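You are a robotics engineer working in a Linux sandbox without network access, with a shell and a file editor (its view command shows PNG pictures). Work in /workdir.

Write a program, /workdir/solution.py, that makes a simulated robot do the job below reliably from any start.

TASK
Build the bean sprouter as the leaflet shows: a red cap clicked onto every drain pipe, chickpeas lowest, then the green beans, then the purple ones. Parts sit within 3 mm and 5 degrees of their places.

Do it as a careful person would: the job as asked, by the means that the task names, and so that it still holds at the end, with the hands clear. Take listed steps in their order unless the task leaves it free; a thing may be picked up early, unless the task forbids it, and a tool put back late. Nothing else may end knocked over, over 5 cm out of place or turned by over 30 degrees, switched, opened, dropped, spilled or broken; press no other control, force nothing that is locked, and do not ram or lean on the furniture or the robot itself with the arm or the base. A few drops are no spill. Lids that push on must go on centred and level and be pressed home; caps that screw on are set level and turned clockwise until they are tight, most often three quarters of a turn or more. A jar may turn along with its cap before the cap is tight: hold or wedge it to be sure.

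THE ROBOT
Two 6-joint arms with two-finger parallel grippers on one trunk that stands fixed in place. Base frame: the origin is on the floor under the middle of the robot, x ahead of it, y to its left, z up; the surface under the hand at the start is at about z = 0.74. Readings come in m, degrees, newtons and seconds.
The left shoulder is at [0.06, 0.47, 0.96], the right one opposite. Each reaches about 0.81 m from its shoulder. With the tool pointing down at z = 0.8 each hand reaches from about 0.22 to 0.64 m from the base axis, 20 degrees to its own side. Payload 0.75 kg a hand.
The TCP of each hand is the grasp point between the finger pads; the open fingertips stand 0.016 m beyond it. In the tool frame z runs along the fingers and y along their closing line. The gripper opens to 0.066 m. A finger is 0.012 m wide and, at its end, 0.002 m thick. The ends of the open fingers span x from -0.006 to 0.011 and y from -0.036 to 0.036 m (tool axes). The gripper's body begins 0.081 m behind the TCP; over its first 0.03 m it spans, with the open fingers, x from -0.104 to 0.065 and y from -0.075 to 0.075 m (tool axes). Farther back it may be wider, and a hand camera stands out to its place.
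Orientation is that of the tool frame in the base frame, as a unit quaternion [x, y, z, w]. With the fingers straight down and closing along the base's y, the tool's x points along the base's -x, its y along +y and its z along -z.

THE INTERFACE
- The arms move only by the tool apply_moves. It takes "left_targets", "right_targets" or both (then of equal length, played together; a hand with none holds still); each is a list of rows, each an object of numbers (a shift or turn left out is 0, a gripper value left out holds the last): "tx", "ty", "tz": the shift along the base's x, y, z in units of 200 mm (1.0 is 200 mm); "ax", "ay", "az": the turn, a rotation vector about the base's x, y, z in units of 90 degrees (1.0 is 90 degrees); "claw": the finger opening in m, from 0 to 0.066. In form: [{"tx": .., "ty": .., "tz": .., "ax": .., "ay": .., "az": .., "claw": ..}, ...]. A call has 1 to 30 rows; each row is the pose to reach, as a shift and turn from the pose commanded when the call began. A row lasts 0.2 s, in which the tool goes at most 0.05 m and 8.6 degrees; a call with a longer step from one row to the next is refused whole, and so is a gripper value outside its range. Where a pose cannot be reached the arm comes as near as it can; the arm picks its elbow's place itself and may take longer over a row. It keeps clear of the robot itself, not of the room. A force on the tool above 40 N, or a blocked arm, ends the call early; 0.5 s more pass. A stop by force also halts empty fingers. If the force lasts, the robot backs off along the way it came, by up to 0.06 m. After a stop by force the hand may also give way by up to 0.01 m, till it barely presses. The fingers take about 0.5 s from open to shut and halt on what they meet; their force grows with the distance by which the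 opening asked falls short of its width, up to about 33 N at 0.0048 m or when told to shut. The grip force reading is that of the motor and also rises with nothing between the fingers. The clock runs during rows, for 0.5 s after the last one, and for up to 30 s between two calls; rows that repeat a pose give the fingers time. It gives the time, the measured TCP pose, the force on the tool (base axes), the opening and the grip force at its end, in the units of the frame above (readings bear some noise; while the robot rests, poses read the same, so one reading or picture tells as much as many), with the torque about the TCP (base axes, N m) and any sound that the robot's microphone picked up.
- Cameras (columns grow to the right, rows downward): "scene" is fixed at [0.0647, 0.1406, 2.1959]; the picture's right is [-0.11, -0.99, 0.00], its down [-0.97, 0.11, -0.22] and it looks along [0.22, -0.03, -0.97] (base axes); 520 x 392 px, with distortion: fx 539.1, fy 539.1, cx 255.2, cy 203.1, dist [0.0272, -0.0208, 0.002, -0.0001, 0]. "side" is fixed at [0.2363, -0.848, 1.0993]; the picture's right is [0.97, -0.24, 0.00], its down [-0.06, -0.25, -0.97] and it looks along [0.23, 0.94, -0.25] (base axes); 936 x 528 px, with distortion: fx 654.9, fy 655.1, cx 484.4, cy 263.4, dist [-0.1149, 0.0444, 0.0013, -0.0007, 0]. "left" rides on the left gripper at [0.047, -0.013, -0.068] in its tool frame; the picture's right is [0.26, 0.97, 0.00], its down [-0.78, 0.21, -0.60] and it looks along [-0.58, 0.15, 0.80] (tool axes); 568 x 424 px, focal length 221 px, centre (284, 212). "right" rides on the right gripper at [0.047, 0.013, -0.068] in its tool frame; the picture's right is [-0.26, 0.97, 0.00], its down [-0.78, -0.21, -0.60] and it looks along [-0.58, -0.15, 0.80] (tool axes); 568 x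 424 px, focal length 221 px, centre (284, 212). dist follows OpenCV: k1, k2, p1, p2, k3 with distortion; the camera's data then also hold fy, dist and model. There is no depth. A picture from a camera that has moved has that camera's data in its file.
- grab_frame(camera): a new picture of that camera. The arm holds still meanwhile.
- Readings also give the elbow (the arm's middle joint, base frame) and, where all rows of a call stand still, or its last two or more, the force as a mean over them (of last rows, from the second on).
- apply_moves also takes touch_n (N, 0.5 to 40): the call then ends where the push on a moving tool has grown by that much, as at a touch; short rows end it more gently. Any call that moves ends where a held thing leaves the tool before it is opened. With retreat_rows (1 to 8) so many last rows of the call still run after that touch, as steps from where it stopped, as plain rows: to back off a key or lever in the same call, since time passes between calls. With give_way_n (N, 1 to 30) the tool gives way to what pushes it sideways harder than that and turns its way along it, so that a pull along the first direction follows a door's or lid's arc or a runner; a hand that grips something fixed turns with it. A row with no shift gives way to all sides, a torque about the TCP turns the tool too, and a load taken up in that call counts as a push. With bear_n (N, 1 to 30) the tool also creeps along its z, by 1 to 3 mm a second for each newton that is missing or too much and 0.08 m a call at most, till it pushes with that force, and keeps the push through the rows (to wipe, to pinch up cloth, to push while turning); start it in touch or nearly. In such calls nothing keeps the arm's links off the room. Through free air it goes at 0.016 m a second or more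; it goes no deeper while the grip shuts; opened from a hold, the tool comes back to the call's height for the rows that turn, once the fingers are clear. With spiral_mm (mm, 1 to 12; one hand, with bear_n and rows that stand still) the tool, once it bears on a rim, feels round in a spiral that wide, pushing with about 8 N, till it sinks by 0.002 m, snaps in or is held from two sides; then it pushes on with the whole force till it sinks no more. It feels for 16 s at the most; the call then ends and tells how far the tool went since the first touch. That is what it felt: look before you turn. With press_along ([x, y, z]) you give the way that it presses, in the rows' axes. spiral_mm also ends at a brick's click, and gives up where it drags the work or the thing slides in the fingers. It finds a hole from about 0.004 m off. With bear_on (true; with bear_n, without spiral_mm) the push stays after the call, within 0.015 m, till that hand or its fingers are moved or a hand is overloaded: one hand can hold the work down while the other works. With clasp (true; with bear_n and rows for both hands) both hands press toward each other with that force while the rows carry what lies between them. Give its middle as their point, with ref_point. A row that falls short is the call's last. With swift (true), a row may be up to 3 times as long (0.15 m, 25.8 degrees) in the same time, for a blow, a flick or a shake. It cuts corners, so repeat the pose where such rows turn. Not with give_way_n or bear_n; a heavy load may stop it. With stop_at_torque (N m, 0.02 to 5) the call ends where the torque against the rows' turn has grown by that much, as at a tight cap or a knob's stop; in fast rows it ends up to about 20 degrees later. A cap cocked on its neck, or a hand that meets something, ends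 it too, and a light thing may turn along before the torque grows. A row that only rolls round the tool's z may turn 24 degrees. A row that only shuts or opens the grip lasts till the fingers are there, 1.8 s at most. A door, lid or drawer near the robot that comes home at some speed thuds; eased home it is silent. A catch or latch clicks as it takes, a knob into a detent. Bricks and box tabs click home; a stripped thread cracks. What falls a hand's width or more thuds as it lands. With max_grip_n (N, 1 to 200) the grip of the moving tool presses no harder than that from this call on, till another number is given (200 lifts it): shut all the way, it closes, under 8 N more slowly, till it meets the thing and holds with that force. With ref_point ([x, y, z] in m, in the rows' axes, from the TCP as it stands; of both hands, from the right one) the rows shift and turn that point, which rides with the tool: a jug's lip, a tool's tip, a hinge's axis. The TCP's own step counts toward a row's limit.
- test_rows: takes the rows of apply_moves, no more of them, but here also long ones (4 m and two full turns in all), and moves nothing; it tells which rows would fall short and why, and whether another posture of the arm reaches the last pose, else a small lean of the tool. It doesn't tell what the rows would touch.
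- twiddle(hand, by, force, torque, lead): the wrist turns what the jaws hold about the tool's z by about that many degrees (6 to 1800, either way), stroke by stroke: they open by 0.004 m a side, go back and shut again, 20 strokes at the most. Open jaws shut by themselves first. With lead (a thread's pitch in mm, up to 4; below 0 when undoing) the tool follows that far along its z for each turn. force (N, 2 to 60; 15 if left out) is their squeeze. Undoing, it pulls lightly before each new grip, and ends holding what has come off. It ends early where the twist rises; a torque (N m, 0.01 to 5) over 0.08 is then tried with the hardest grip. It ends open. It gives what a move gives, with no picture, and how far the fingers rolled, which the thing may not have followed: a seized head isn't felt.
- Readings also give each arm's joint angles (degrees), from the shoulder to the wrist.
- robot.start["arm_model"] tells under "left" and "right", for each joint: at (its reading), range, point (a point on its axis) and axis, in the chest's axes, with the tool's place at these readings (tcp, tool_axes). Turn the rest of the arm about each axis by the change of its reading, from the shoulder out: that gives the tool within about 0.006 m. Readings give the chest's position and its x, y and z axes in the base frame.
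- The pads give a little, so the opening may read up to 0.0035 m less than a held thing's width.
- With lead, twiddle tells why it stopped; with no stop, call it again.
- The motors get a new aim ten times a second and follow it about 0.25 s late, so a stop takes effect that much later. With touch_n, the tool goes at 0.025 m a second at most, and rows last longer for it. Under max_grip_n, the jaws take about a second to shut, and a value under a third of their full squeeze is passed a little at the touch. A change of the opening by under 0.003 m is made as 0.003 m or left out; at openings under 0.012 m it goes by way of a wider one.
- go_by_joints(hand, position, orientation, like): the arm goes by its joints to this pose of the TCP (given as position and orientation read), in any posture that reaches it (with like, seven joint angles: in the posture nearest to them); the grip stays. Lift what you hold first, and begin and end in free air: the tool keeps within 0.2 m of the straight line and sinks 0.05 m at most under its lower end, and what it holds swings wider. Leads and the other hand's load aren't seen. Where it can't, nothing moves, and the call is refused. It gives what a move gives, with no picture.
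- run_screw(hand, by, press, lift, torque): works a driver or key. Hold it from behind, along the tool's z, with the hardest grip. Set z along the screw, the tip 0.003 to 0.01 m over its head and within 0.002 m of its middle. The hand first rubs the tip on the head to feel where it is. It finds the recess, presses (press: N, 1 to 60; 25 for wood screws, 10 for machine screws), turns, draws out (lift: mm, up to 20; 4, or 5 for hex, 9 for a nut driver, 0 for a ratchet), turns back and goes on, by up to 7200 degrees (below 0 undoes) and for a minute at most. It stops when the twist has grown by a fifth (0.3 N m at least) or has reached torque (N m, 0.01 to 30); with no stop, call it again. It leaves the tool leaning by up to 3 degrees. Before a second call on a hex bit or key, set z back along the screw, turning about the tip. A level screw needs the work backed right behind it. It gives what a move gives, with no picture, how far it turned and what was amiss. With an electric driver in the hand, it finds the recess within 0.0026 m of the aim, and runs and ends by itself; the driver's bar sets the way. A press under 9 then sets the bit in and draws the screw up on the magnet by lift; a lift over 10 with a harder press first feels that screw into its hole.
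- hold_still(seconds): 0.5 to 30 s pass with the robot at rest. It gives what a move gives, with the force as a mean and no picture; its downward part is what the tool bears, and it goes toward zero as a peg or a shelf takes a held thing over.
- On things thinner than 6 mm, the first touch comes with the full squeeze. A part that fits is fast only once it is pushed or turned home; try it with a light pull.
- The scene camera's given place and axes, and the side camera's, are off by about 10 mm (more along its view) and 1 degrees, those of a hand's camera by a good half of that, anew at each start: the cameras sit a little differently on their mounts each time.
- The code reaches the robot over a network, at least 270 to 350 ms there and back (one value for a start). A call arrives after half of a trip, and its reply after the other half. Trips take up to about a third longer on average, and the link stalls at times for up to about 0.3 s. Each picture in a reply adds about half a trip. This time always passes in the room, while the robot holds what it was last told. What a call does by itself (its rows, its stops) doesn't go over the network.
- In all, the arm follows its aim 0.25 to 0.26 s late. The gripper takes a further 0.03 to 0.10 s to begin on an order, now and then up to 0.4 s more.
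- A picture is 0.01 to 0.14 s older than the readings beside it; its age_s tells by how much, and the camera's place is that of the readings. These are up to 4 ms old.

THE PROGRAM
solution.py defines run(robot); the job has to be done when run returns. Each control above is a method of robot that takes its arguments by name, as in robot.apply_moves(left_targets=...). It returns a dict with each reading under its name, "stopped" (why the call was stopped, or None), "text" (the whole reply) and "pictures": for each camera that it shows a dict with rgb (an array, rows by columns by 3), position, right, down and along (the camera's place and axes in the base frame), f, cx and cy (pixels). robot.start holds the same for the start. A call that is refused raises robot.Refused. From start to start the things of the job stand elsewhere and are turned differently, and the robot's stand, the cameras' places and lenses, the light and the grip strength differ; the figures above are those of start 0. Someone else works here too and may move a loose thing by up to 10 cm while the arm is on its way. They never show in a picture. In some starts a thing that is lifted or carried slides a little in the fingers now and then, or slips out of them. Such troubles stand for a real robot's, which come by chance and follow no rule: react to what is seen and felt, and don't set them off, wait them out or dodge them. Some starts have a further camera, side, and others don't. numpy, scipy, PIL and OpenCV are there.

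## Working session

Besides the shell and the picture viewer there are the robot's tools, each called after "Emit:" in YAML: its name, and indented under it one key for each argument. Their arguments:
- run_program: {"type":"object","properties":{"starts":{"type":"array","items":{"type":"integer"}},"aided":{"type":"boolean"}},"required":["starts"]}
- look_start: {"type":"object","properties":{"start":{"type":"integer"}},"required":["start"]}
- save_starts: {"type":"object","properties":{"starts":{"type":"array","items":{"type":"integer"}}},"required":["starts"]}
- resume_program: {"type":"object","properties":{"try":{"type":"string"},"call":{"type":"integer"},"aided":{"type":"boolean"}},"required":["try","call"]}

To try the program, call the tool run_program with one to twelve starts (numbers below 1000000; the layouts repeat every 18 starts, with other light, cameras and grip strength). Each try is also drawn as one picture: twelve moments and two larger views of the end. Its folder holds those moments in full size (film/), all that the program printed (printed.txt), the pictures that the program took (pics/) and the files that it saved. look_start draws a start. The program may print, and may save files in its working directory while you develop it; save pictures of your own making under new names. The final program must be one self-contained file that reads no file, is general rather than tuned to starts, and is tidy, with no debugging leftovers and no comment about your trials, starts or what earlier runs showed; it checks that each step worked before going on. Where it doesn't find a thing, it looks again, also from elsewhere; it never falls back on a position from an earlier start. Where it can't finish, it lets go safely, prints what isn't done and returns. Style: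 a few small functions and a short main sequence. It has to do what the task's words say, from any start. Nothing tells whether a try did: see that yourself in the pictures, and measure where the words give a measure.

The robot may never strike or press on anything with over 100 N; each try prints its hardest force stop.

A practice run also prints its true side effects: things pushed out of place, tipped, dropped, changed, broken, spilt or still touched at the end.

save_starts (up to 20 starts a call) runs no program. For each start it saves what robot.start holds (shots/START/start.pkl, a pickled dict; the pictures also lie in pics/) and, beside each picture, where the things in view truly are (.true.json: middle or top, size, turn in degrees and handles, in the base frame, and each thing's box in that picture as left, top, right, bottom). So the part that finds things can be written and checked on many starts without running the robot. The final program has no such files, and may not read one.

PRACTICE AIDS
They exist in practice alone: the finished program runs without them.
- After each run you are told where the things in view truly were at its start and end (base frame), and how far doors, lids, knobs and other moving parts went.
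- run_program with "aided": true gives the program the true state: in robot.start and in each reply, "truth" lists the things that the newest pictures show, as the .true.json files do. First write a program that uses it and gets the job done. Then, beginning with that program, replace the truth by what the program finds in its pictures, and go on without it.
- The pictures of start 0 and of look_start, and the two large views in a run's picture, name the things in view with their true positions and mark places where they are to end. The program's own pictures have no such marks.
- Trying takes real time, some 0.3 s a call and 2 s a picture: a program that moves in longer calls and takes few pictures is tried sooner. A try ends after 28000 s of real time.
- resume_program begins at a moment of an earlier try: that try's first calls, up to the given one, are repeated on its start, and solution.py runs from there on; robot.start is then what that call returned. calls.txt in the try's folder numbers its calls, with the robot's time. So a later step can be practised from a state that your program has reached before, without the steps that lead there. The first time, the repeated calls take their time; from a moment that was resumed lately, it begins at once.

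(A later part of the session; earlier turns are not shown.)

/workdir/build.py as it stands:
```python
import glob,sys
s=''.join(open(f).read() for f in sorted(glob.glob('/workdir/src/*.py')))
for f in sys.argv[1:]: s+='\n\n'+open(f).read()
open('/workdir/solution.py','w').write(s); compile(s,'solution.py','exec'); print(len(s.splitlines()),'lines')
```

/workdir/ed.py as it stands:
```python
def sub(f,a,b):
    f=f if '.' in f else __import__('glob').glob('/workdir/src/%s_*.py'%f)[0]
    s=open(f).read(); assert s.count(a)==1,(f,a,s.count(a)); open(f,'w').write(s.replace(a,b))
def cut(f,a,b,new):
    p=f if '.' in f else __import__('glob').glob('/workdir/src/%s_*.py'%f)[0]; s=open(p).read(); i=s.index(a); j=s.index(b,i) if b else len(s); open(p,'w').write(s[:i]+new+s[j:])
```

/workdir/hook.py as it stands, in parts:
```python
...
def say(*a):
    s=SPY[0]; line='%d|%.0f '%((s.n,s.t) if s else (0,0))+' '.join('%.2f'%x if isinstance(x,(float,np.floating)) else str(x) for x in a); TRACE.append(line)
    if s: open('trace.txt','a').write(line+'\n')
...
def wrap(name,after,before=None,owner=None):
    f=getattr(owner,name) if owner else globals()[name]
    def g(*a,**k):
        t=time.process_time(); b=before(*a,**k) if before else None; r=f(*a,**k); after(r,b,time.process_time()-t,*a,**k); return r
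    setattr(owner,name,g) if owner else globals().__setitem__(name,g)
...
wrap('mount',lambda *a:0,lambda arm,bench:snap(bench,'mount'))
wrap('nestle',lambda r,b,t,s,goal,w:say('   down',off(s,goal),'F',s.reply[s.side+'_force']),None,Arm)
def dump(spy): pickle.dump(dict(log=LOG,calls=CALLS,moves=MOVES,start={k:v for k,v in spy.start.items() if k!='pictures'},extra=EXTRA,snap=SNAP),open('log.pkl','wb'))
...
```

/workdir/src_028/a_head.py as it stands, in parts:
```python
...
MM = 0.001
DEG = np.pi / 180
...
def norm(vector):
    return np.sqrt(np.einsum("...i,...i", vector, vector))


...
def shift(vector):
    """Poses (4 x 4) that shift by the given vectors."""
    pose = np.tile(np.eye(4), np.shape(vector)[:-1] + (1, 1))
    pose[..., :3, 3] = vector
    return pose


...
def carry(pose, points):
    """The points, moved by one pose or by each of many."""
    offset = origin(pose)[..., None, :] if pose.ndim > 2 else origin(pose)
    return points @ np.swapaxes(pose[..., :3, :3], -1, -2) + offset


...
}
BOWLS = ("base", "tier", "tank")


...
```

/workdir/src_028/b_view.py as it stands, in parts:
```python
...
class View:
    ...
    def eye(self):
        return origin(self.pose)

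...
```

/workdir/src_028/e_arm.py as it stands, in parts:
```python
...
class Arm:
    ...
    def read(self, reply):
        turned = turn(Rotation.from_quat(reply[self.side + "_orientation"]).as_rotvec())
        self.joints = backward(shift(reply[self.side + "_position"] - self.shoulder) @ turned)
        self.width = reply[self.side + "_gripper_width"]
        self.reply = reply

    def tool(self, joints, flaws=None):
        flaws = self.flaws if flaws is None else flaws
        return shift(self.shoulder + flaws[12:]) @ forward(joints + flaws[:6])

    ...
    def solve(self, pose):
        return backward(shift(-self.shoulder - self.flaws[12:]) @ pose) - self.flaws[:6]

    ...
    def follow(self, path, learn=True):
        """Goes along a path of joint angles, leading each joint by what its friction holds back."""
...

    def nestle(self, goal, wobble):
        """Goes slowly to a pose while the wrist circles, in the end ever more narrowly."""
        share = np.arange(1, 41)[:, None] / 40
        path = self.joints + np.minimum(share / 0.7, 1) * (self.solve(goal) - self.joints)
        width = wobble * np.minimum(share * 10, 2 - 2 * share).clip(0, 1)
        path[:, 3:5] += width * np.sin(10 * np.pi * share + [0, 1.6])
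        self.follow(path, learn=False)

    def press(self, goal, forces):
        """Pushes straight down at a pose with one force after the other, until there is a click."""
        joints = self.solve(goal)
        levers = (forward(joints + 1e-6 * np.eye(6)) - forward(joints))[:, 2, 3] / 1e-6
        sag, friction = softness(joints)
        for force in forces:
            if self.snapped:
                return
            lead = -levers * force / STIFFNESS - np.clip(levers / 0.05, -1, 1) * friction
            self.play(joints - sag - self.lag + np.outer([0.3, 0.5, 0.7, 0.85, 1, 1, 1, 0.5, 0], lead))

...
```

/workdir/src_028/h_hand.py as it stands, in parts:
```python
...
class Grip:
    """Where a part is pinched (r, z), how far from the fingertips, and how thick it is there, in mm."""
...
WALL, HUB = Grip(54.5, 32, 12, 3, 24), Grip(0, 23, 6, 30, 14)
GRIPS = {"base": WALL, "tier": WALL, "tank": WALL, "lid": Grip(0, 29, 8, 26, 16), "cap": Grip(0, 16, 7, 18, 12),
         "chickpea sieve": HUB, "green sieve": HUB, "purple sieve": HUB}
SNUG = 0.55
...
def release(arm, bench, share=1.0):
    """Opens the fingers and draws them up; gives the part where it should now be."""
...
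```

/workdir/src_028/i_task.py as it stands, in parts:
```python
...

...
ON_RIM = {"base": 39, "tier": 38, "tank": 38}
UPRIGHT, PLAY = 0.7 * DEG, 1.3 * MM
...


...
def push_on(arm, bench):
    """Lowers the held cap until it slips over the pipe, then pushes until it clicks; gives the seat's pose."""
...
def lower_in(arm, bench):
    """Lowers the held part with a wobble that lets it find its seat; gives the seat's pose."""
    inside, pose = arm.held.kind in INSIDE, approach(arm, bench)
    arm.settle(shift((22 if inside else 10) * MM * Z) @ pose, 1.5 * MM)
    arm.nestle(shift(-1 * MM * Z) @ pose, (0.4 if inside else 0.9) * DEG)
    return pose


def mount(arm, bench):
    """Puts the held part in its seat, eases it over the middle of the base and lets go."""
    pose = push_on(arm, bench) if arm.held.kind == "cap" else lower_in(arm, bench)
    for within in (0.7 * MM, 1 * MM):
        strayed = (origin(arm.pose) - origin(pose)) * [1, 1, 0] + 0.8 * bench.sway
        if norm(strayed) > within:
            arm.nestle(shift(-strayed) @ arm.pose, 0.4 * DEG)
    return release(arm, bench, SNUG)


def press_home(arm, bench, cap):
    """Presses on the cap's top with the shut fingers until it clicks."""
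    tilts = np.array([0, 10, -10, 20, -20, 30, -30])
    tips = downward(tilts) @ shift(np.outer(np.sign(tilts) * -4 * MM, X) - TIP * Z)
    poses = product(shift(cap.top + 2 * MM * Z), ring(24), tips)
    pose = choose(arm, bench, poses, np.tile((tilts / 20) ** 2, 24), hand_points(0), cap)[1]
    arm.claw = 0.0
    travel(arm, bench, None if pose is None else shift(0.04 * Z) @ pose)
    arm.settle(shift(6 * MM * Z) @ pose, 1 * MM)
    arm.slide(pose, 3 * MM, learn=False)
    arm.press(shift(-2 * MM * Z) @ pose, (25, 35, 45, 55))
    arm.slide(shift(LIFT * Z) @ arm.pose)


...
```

```bash
cd /workdir && cat > /tmp/e.py <<'E'
exec(open('/workdir/ed.py').read())
cut('e','    def nestle(','    def press(','''    def nestle(self, goal, wobble, turns=5):
        """Goes slowly to a pose while the wrist circles, in the end ever more narrowly."""
        share = np.linspace(0, 1, 8 * turns + 1)[1:, None]
        path = self.joints + np.minimum(share / 0.7, 1) * (self.solve(goal) - self.joints)
        width = wobble * np.minimum(share * 10, 2 - 2 * share).clip(0, 1)
        path[:, 3:5] += width * np.sin(2 * np.pi * turns * share + [0, 1.6])
        self.follow(path, learn=False)

    def short_of(self, spot):
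        """The sideways shift that would bring the held part to a spot."""
        return (spot - carry(self.pose, self.held.foot)) * [1, 1, 0]

    def swung(self, spot):
        """The pose in which the wrist alone, having the least friction, has brought the held part to a spot."""
        steps = 1e-6 * np.eye(6)[3:5]
        moves = (self.tool(self.joints + steps) - self.pose)[:, :2] @ np.r_[self.held.foot, 1]
        return self.tool(self.joints + self.short_of(spot)[:2] @ inv(moves) @ steps)

''')
cut('i','def mount(','def press_home','''def centre(arm, spot):
    """Eases the seated part to a spot. Ever smaller circles of a sieve or the lid draw the bowls under it in line."""
    for within in (1 * MM, 1.5 * MM):
        if norm(arm.short_of(spot)) > within:
            arm.nestle(shift(arm.short_of(spot)) @ arm.pose, 0.4 * DEG)
    if arm.held.kind in (*SIEVES, "lid") and norm(arm.short_of(spot)) < 3 * MM:
        arm.nestle(arm.swung(spot), 1.1 * DEG, 10)


def mount(arm, bench):
    """Puts the held part in its seat, brings it over the middle of the base and lets go."""
    pose = push_on(arm, bench) if arm.held.kind == "cap" else lower_in(arm, bench)
    centre(arm, carry(pose, arm.held.foot) - 0.8 * bench.sway)
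    return release(arm, bench, SNUG)


''')
cut('i','STEPS = [','ON_RIM','''STEPS = ["base", "tier", "cap", "chickpea sieve", "tier", "cap", "green sieve",
         "tier", "cap", "purple sieve", "tank", "cap", "lid"]
''')
sub('i','INSIDE = "cap", "chickpea sieve", "green sieve", "purple sieve"\n','INSIDE = "cap", *SIEVES\n')
sub('a','BOWLS = ("base", "tier", "tank")\n','BOWLS = "base", "tier", "tank"\nSIEVES = "chickpea sieve", "green sieve", "purple sieve"\n')
cut('h','GRIPS = {','SNUG =','''KNOB, SIDES = Grip(0, 29, 8, 26, 16), Grip(0, 16, 7, 18, 12)
GRIPS = {**dict.fromkeys(BOWLS, WALL), **dict.fromkeys(SIEVES, HUB), "lid": KNOB, "cap": SIDES}
''')
sub('hook.py',"wrap('nestle',lambda r,b,t,s,goal,w:say('   down',","wrap('nestle',lambda r,b,t,s,goal,w,n=5:say('   down',n,")
E
python3 /tmp/e.py; export OMP_NUM_THREADS=1 OPENBLAS_NUM_THREADS=1; (python3 sim.py 3 1 | cut -c1-120) & (python3 sim.py 16 1 -v | grep -e plan -e calls -e down| cut -c1-120 | head -24); wait; python3 build.py hook.py
```

```text
3 site [370. 110.] calls 411 time 1128 cpu 38 tie:l0/0.3 cap:r28/1.6 cap:NoneNone/7.0 cap:l0/0.7 chi:r28/2.9 tie:l11/0.2
   down [ 0.  0. -0.] [-0. -0. -0.] False
   down [-0.  0.  0.] [-0. -0. -0.] False
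  plan tier 0.25800216059193243 left tilt 0
   down 5 [0. 0. 0.] [ 0. -0. -0.] F [-0.5, 0.5, 0.8]
  plan cap 2.2895174449865316 right tilt 28
  plan cap 7.0 None None
   down [-0.  0. -0.] [ 0. -0. -0.] False
  plan cap 0.729461354123717 right tilt 10
   down [ 0.  0. -0.] [-0.  0. -0.] False
  plan chickpea sieve 0.7822015870824868 right tilt 10
   down 5 [-0.  0. -0.] [ 0. -0. -0.] F [-0.5, 0.0, 0.2]
   down 10 [ 0.  0. -0.] [-0.  0.  0.] F [-0.5, 0.0, 0.2]
  plan tier 0.2568234782852026 left tilt 0
   down 5 [ 0. -0.  0.] [-0. -0. -0.] F [-0.5, 0.5, 0.8]
  plan cap 3.2766323002652555 right tilt 28
  plan cap 7.0 None None
   down [-0. -0.  0.] [ 0. -0.  0.] False
  plan cap 0.7765612833120044 right tilt 10
   down [0. 0. 0.] [ 0.  0. -0.] False
  plan green sieve 0.7386212848704478 right tilt 10
   down 5 [-0. -0. -0.] [-0.  0.  0.] F [-0.5, 0.0, 0.2]
   down 10 [-0. -0.  0.] [ 0. -0.  0.] F [-0.5, 0.0, 0.2]
  plan tier 0.24669104237526596 left tilt 0
   down 5 [-0. -0.  0.] [ 0.  0. -0.] F [-0.5, 0.5, 0.8]
1683 lines
```

```bash
cd /workdir && ls && wc -l src/* solution*.py && cat judge.py
```

```text
all.sh
allq.sh
ba.py
base.py
bg
build.py
caps.py
dev.py
e1.py
e2.py
e3.py
ed.py
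exp1.py
exp2.py
exp3.py
exp4.py
exp5.py
fake.py
fric.py
hook.py
hook_old.py
hull.py
judge.py
kin.py
kinfit.py
log.pkl
mont.py
pc.py
pics
prof.py
prof2.py
profile_rz.py
pv.py
runs
runs_003_start0.cam
runs_003_start6.cam
scn.py
shots
showrec.py
sim.py
solution.py
solution_028.py
src
src_017
src_022
src_025
src_028
stackpics.pkl
start0
t1.py
t10.py
t11.py
t12.py
t13.py
t14.py
t15.py
t16.py
t17.py
t18.py
t19.py
t2.py
t20.py
t21.py
t22.py
t23.py
t24.py
t25.py
t26.py
t27.py
t28.py
t29.py
t3.py
t30.py
t31.py
t32.py
t33.py
t34.py
t35.py
t36.py
t37.py
t38.py
t39.py
t4.py
t40.py
t41.py
t42.py
t43.py
t44.py
t45.py
t46.py
t47.py
t48.py
t49.py
t5.py
t50.py
t51.py
t52.py
t53.py
t54.py
t55.py
t56.py
t6.py
t7.py
t8.py
t9.py
tq.sh
tr.sh
truecam.py
v
x1.py
x2.py
x3.py
x4.py
x5.py
x6.py
x7.py
x8.py
x9.py
   196 src/a_head.py
   213 src/b_view.py
    99 src/c_cap.py
    37 src/d_survey.py
   199 src/e_arm.py
   214 src/f_plan.py
   107 src/g_look.py
   157 src/h_hand.py
   360 src/i_task.py
  1683 solution.py
  1565 solution_028.py
  4830 total
"""judge.py < text of 'truly, at the end' lines"""
import re,sys,numpy as np
Zs={'sprouter base':[762],'sprouter tier':[801,839,877],'water tank':[915],'sprouter lid':[949],'siphon cap':[795,833,871,909],'chickpea sieve':[797],'mung bean sieve':[835],'adzuki bean sieve':[873]}
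for l in sys.stdin:
    P=[(n.strip(),np.array(eval(c))*1000) for n,c in re.findall(r'([a-z ]+) middle (\[[^]]*\])',l) if n.strip() in Zs]
    if not P: continue
    b=[p for n,p in P if n=='sprouter base'][0]
    ok=all(len(z:=sorted(p[2] for n,p in P if n==k))==len(v) and np.abs(np.subtract(z,v)).max()<1.5 for k,v in Zs.items())
    print(l[:4],'heights ok' if ok else 'BAD','worst off axis %.1f'%max(np.hypot(*(p-b)[:2]) for n,p in P))
```

```bash
cd /workdir && diff -r src_028 src; cat src/i_task.py
```

```text
diff -r src_028/a_head.py src/a_head.py
127c127,128
< BOWLS = ("base", "tier", "tank")
---
> BOWLS = "base", "tier", "tank"
> SIEVES = "chickpea sieve", "green sieve", "purple sieve"
diff -r src_028/e_arm.py src/e_arm.py
159c159
<     def nestle(self, goal, wobble):
---
>     def nestle(self, goal, wobble, turns=5):
161c161
<         share = np.arange(1, 41)[:, None] / 40
---
>         share = np.linspace(0, 1, 8 * turns + 1)[1:, None]
164c164
<         path[:, 3:5] += width * np.sin(10 * np.pi * share + [0, 1.6])
---
>         path[:, 3:5] += width * np.sin(2 * np.pi * turns * share + [0, 1.6])
165a166,175
> 
>     def short_of(self, spot):
>         """The sideways shift that would bring the held part to a spot."""
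>         return (spot - carry(self.pose, self.held.foot)) * [1, 1, 0]
> 
>     def swung(self, spot):
>         """The pose in which the wrist alone, having the least friction, has brought the held part to a spot."""
>         steps = 1e-6 * np.eye(6)[3:5]
>         moves = (self.tool(self.joints + steps) - self.pose)[:, :2] @ np.r_[self.held.foot, 1]
>         return self.tool(self.joints + self.short_of(spot)[:2] @ inv(moves) @ steps)
diff -r src_028/h_hand.py src/h_hand.py
16,17c16,17
< GRIPS = {"base": WALL, "tier": WALL, "tank": WALL, "lid": Grip(0, 29, 8, 26, 16), "cap": Grip(0, 16, 7, 18, 12),
<          "chickpea sieve": HUB, "green sieve": HUB, "purple sieve": HUB}
---
> KNOB, SIDES = Grip(0, 29, 8, 26, 16), Grip(0, 16, 7, 18, 12)
> GRIPS = {**dict.fromkeys(BOWLS, WALL), **dict.fromkeys(SIEVES, HUB), "lid": KNOB, "cap": SIDES}
diff -r src_028/i_task.py src/i_task.py
9c9
< INSIDE = "cap", "chickpea sieve", "green sieve", "purple sieve"
---
> INSIDE = "cap", *SIEVES
170a171,179
> def centre(arm, spot):
>     """Eases the seated part to a spot. Ever smaller circles of a sieve or the lid draw the bowls under it in line."""
>     for within in (1 * MM, 1.5 * MM):
>         if norm(arm.short_of(spot)) > within:
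>             arm.nestle(shift(arm.short_of(spot)) @ arm.pose, 0.4 * DEG)
>     if arm.held.kind in (*SIEVES, "lid") and norm(arm.short_of(spot)) < 3 * MM:
>         arm.nestle(arm.swung(spot), 1.1 * DEG, 10)
> 
> 
172c181
<     """Puts the held part in its seat, eases it over the middle of the base and lets go."""
---
>     """Puts the held part in its seat, brings it over the middle of the base and lets go."""
174,177c183
<     for within in (0.7 * MM, 1 * MM):
<         strayed = (origin(arm.pose) - origin(pose)) * [1, 1, 0] + 0.8 * bench.sway
<         if norm(strayed) > within:
<             arm.nestle(shift(-strayed) @ arm.pose, 0.4 * DEG)
---
>     centre(arm, carry(pose, arm.held.foot) - 0.8 * bench.sway)


# ---------------------------------------------------------------- the job

STEPS = ["base", "tier", "cap", "chickpea sieve", "tier", "cap", "green sieve",
         "tier", "cap", "purple sieve", "tank", "cap", "lid"]
ON_RIM = {"base": 39, "tier": 38, "tank": 38}
UPRIGHT, PLAY = 0.7 * DEG, 1.3 * MM
INSIDE = "cap", *SIEVES


def flat_spots(bench, part, room):
    """Places where the part stands flat on the table or a board, with some room around it."""
    spots, radius = flat_grid((0.26, -0.5), (0.6, 0.5), 0.005).reshape(-1, 3), part.shape.radius * MM
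    spots[:, 2] = bench.level(spots)
    free = (abs(bench.over_boards(spots)) > radius + 0.015) & (spots[:, 0] > bench.front + radius - 0.025)
    free &= (norm(spots[:, None] - bench.pegs).min(1) > radius + 0.025) & (bench.likely(spots) > 0.95)
    for other in bench.loose + bench.stack:
        if other is not part:
            free &= norm((spots - other.middle)[:, :2]) > radius + other.shape.radius * MM + room
    return spots[free]


def seat_for(bench, kind):
    """Where the next part is to end on the stack."""
    rise = 4 if kind in INSIDE else ON_RIM[bench.bowl.kind]
    return Part(kind, bench.bowl.foot + rise * MM * Z, Z)


def seated(bench, part):
    """Whether the part, as it was last seen, is in the next seat."""
    off = part.middle - seat_for(bench, part.kind).middle
    if part.kind == "cap":
        return norm(off[:2]) < 5 * MM and part.lean < 10 * DEG
    return norm(off[:2]) < 6 * MM and abs(off[2]) < 4.5 * MM and part.lean < 2.1 * DEG


def resting(kind, leans):
    """Poses in which a part that leans by these angles hangs just over a spot."""
    shape, leans = SHAPES[kind], np.array(leans) * DEG
    heights = shape.height / 2 * abs(np.cos(leans)) + shape.radius * abs(np.sin(leans)) + 0.5
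    return shift(np.outer(heights * MM, Z)) @ spin(Y, leans) @ shift(-shape.height / 2 * MM * Z)


def halfway_spots(bench, part, giver):
    """A few free spots that suit the giving arm, as poses, with the costs of going on from there."""
    spots, seat = flat_spots(bench, part, 0.02), seat_for(bench, part.kind)
    room = np.min([other.distance(spots) for other in bench.loose + bench.stack if other is not part], 0)
    costs = (giver.reach(spots) / 0.62) ** 8 + np.exp(1 - room / 0.04) + np.exp((bench.front - spots[:, 0]) / 0.05)
    chosen = []
    for taker in bench.arms * 4:
        further = np.array([costs + (taker.reach(spots) / 0.52) ** 8]
                           + [np.where(norm(spots - spots[other]) < 0.04, np.inf, 0) for other in chosen])
        if taker.reach(seat.foot) < 0.68 and np.isfinite(further.sum(0)).any():
            chosen.append(further.sum(0).argmin())
    if not chosen:
        raise Failed(f"no free spot for the {part.kind}")
    onward = [plan_grasp(bench, Part(part.kind, spot, Z), seat.frame @ ring(36), 0)[0] for spot in spots[chosen]]
    costs = onward + costs[chosen] / 4
    return product(shift(spots[chosen]), ring(24)), np.repeat(costs - costs.min(), 24)


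def halfway_berths(bench, part, giver):
    """Sets of berths on the way to the stack, with costs: first standing, then (a cap) lying handily."""
    spots, costs = halfway_spots(bench, part, giver)
    leans = {0: 0, 8: 0.3, 16: 1.3, 22: 4} if part.kind == "cap" else {0: 0}
    yield product(spots, resting(part.kind, [*leans]), ring(2)), np.add.outer(costs, [*leans.values()]).repeat(2)
    if part.kind == "cap":
        holds = product(spots, shift(0.022 * Z), [downward(40), spin(Z, np.pi) @ downward(-40)])
        ease = strain(giver, holds) + bench.crowding(holds, hand_points(0.03), part)
        costs, leans = costs + 2 * ease.reshape(-1, 2).min(1), {90: 0, 105: 0.4, 120: 1.4, 180: 2.5}
        berths = product(spots, spin(Z, np.pi), resting("cap", [*leans]), ring(2))
        yield berths, np.add.outer(costs, [*leans.values()]).repeat(2)


def set_aside(arm, bench, berths, costs):
    """Sets the held part gently into one of the berths; gives it where it should now be."""
    berth, pose = hover(arm, bench, berths, costs, 20 * MM)
    with suppress(Failed):
        measure_held(arm, arm.look(), 1.5 * MM)
    pose = aligned(arm, pose, berth)
    arm.slide(shift(8 * MM * Z) @ pose)
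    arm.slide(pose, 4 * MM, learn=False)
    return release(arm, bench)


def relay(bench, part):
    """Moves the part to a free spot: a cap onto its mouth, or, where that is far harder, to be stood up next."""
    plan, limit = None, WORST
    for berths, costs in halfway_berths(bench, part, bench.nearest(part)):
        cost, arm, pose = plan_grasp(bench, part, berths, costs, limit)
        if arm:
            plan, limit = (arm, pose, berths, costs), cost - 3
    if plan is None:
        raise Failed(f"no way to take the {part.kind}")
    arm, pose, berths, costs = plan
    pick(arm, bench, part, pose)
    return arm, set_aside(arm, bench, berths, costs)


def move_stack(bench, bowl):
    """Puts the stack under its uppermost bowl as that has been seen."""
    move = (bowl.top - bench.bowl.top) * [1, 1, 0]
    for part in bench.stack:
        part.foot = part.foot + move


def note_sway(bench):
    """Shares out the way that the stack's top has gone between the play of its bowls and a slide of the base."""
    way = (bench.bowl.foot - bench.anchor) * [1, 1, 0]
    play = PLAY * sum(part.kind in BOWLS for part in bench.stack[1:])
    bench.sway = unit(way) * min(norm(way), play) * (norm(way) < play + 6 * MM)
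    bench.anchor = bench.bowl.foot - bench.sway


def sight_stack(bench, arm=None):
    """Looks where the stack stands, if need be all around its last place."""
    for within in (4 * MM, 0.11, 4 * MM):
        bowl = replace(bench.bowl)
        if locate(bench, bowl, within, arm, UPRIGHT) and abs(bowl.foot - bench.bowl.foot)[2] < 8 * MM:
            move_stack(bench, bowl)
            if within < 0.01:
                return note_sway(bench)
    raise Failed("the stack is not to be found")


def line_up(arm, bench):
    """Sees the held part and the bowl below it in one picture; tells whether nothing is amiss with the bowl."""
    view = arm.look()
    held = measure_held(arm, view, 1.5 * MM)
    rim = bench.bowl.outline(36)[0][:1]
    if np.mean(view.sees(view.project(rim)) & ~held.hides(rim, view.eye)) < 0.4:
        return True
    bowl = fit_round(view, bench.bowl, (2.5 * MM, 1.5 * MM, UPRIGHT), held)
    if bowl.quality > GOOD:
        move_stack(bench, bowl)
    return bowl.quality > GOOD


def approach(arm, bench):
    """Holds the part over the stack, which is sighted anew if it does not show; gives the pose for the seat."""
    kind, bench.visited = arm.held.kind, True
    for sighted in (False, True):
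        _, pose = hover(arm, bench, seat_for(bench, kind).frame @ ring(36), 0, (32 if kind in INSIDE else 42) * MM)
        if line_up(arm, bench) or sighted:
            return aligned(arm, pose, seat_for(bench, kind))
        sight_stack(bench, arm)


def push_on(arm, bench):
    """Lowers the held cap until it slips over the pipe, then pushes until it clicks; gives the seat's pose."""
    for _ in range(4):
        pose = approach(arm, bench)
        arm.slide(shift(19 * MM * Z) @ pose)
        arm.slide(shift(4 * MM * Z) @ pose, 3 * MM, learn=False)
        if origin(arm.pose)[2] < origin(pose)[2] + 9 * MM:
            arm.press(pose, (12, 18, 22))
            return pose
        arm.slide(shift(32 * MM * Z) @ pose)
    raise Failed("the cap does not go over the pipe")


def lower_in(arm, bench):
    """Lowers the held part with a wobble that lets it find its seat; gives the seat's pose."""
    inside, pose = arm.held.kind in INSIDE, approach(arm, bench)
    arm.settle(shift((22 if inside else 10) * MM * Z) @ pose, 1.5 * MM)
    arm.nestle(shift(-1 * MM * Z) @ pose, (0.4 if inside else 0.9) * DEG)
    return pose


def centre(arm, spot):
    """Eases the seated part to a spot. Ever smaller circles of a sieve or the lid draw the bowls under it in line."""
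    for within in (1 * MM, 1.5 * MM):
        if norm(arm.short_of(spot)) > within:
            arm.nestle(shift(arm.short_of(spot)) @ arm.pose, 0.4 * DEG)
    if arm.held.kind in (*SIEVES, "lid") and norm(arm.short_of(spot)) < 3 * MM:
        arm.nestle(arm.swung(spot), 1.1 * DEG, 10)


def mount(arm, bench):
    """Puts the held part in its seat, brings it over the middle of the base and lets go."""
    pose = push_on(arm, bench) if arm.held.kind == "cap" else lower_in(arm, bench)
    centre(arm, carry(pose, arm.held.foot) - 0.8 * bench.sway)
    return release(arm, bench, SNUG)


def press_home(arm, bench, cap):
    """Presses on the cap's top with the shut fingers until it clicks."""
    tilts = np.array([0, 10, -10, 20, -20, 30, -30])
    tips = downward(tilts) @ shift(np.outer(np.sign(tilts) * -4 * MM, X) - TIP * Z)
    poses = product(shift(cap.top + 2 * MM * Z), ring(24), tips)
    pose = choose(arm, bench, poses, np.tile((tilts / 20) ** 2, 24), hand_points(0), cap)[1]
    arm.claw = 0.0
    travel(arm, bench, None if pose is None else shift(0.04 * Z) @ pose)
    arm.settle(shift(6 * MM * Z) @ pose, 1 * MM)
    arm.slide(pose, 3 * MM, learn=False)
    arm.press(shift(-2 * MM * Z) @ pose, (25, 35, 45, 55))
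    arm.slide(shift(LIFT * Z) @ arm.pose)


def clicked(bench):
    return any(arm.snapped for arm in bench.arms)


def install(bench, part):
    """Moves the part, by way of free spots where it must, until it is seen seated or is heard to click."""
    arm, limit = None, 2 if part.kind == "cap" else WORST
    for _ in range(8):
        if part.kind == "cap" and seated(bench, part) and not clicked(bench):
            press_home(arm or bench.nearest(part), bench, part)
        if clicked(bench) if part.kind == "cap" else seated(bench, part):
            return part
        handy = part.lean < 30 * DEG and not bench.on_stack(part)
        _, arm, pose = plan_grasp(bench, part, seat_for(bench, part.kind).frame @ ring(36), 0, limit * handy)
        if arm:
            sight_stack(bench, arm)
            pick(arm, bench, part, pose)
            part = mount(arm, bench)
            there = part.kind == "cap" or locate(bench, part, 5 * MM, arm) or locate(bench, part, 0.04, arm)
        else:
            limit += 2 * handy
            arm, part = relay(bench, part)
            there = locate(bench, part, 0.04)
        if not there:
            raise Failed(f"the {part.kind} is not where it was set down")
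    raise Failed(f"the {part.kind} does not sit in its place")


def agree(bench, base):
    """Shifts the arms' footings so that both see the base in the same place."""
    for arm in bench.arms:
        seen = replace(base)
        with suppress(Failed):
            if locate(bench, seen, 4 * MM, arm, UPRIGHT):
                arm.flaws[12:14] += (base.top - seen.top)[:2]


def set_up(bench, base):
    """Brings the base to the spot on the table that both arms reach best."""
    sites = np.r_[flat_spots(bench, base, 0.012), [base.foot]]
    sites = sites[sites[:, 2] < TABLE + 6 * MM]
    site = sites[np.max([arm.reach(sites) for arm in bench.arms], 0).argmin()]
    for _ in range(3):
        if norm((base.foot - site)[:2]) < 0.02 and base.lean < 3 * DEG:
            agree(bench, base)
            return base
        arm, base = drag(bench, base, site)
        if not locate(bench, base, 0.04, arm):
            break
    raise Failed("the base is not where it was taken")


def overviews(bench):
    """Pictures of the table: two from the scene camera, then some from high over each side."""
    yield from (scene_view(bench) for _ in range(2))
    for arm in bench.arms:
        for x in (0.3, 0.42):
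            travel(arm, bench, shift([x, 0.27 * arm.sign, 1.03]) @ downward(0))
            yield arm.look()


def find_on_stack(bench, kind):
    """A part of the kind that a failed try has left on the stack, or None."""
    seat = seat_for(bench, kind)
    part = replace(seat)
    bench.loose = [other for other in bench.loose if not bench.on_stack(other)]
    if clicked(bench) or locate(bench, part, 0.045) and part.foot[2] > seat.foot[2] - 8 * MM:
        bench.loose.append(part)
        return part
    sight_stack(bench)
    return None


def find(bench, kind, attempt):
    """A loose part of the kind, seen from close by: the nearest to the stack, in later attempts another."""
    middle = bench.bowl.foot if bench.stack else bench.middle
    for number, view in enumerate(overviews(bench)):
        spotted = spot_parts(view, bench, STEPS[len(bench.stack):] if view.joints is None else [kind])
        known = [] if view.joints is None else bench.loose
        bench.loose = spotted + [old for old in known if all(norm(old.foot - new.foot) > 0.03 for new in spotted)]
        parts = sorted((part for part in spotted if part.kind == kind),
                       key=lambda part: norm(part.foot - middle) - part.quality)
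        for part in np.roll(parts, -(attempt // 2))[:number + 1]:
            if locate(bench, part, 0.03):
                return part
            bench.loose.remove(part)
    raise Failed(f"no {kind} is to be found")


def put_down(arm, bench):
    """Sets the held part on a free spot, or else back where it came from."""
    with suppress(Failed):
        for berths, costs in halfway_berths(bench, arm.held.moved(arm.pose), arm):
            with suppress(Failed):
                return set_aside(arm, bench, berths, costs)
    return set_aside(arm, bench, arm.source @ ring(36), 0)


def let_go(arm, bench):
    """After trouble: draws the hand up, sets down what it still holds and opens it."""
    if not gripping(arm) or not bench.stack:
        arm.held = None
        arm.grip(min(arm.width + 0.012, OPEN))
    with suppress(Failed):
        arm.slide(shift(0.04 * Z) @ arm.pose)
    with suppress(Failed):
        if arm.held:
            put_down(arm, bench)
    arm.held = None


def record(bench, part):
    """Counts a part that is in its place to the stack."""
    bench.loose.remove(part)
    bench.stack.append(seat_for(bench, part.kind) if bench.stack else Part("base", np.r_[part.top[:2], TABLE], Z))
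    bench.bowl.capped |= part.kind == "cap"
    bench.snags, bench.visited = [], False
    for arm in bench.arms:
        arm.snapped = False


def add(bench, kind):
    """Adds a part of the kind to the stack, starting over when something goes wrong."""
    for attempt in range(6):
        try:
            suspect = bench.stack and (bench.visited or attempt > 1)
            part = suspect and find_on_stack(bench, kind) or find(bench, kind, attempt)
            return record(bench, install(bench, part) if bench.stack else set_up(bench, part))
        except (Failed, ValueError, bench.robot.Refused) as trouble:
            print(f"Trouble with the {kind}: {trouble}.")
            for arm in bench.arms:
                if not arm.parked:
                    let_go(arm, bench)
    raise Failed(f"the {kind} could not be put in")


def get_ready(bench):
    """Surveys the table, calibrates the arms and the scene camera, and places what was seen anew."""
    for arm in bench.arms:
        arm.park()
    scene = scene_view(bench)
    bench.boards = list(find_boards(scene))
    bench.loose = spot_parts(scene, bench, STEPS)
    calibrate(bench, scene)
    scene.pose = scene.pose @ displacement(bench.scene_flaws)
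    bench.boards = list(find_boards(scene))
    bench.loose = spot_parts(scene, bench, STEPS)


def run(robot):
    bench = Bench(robot)
    try:
        get_ready(bench)
        for kind in STEPS:
            add(bench, kind)
    except (Failed, ValueError, robot.Refused) as trouble:
        print(f"Stopped, as {trouble}. Not done: {', '.join(STEPS[len(bench.stack):])}.")
    for arm in bench.arms:
        with suppress(Failed, robot.Refused):
            put_away(arm, bench)
```

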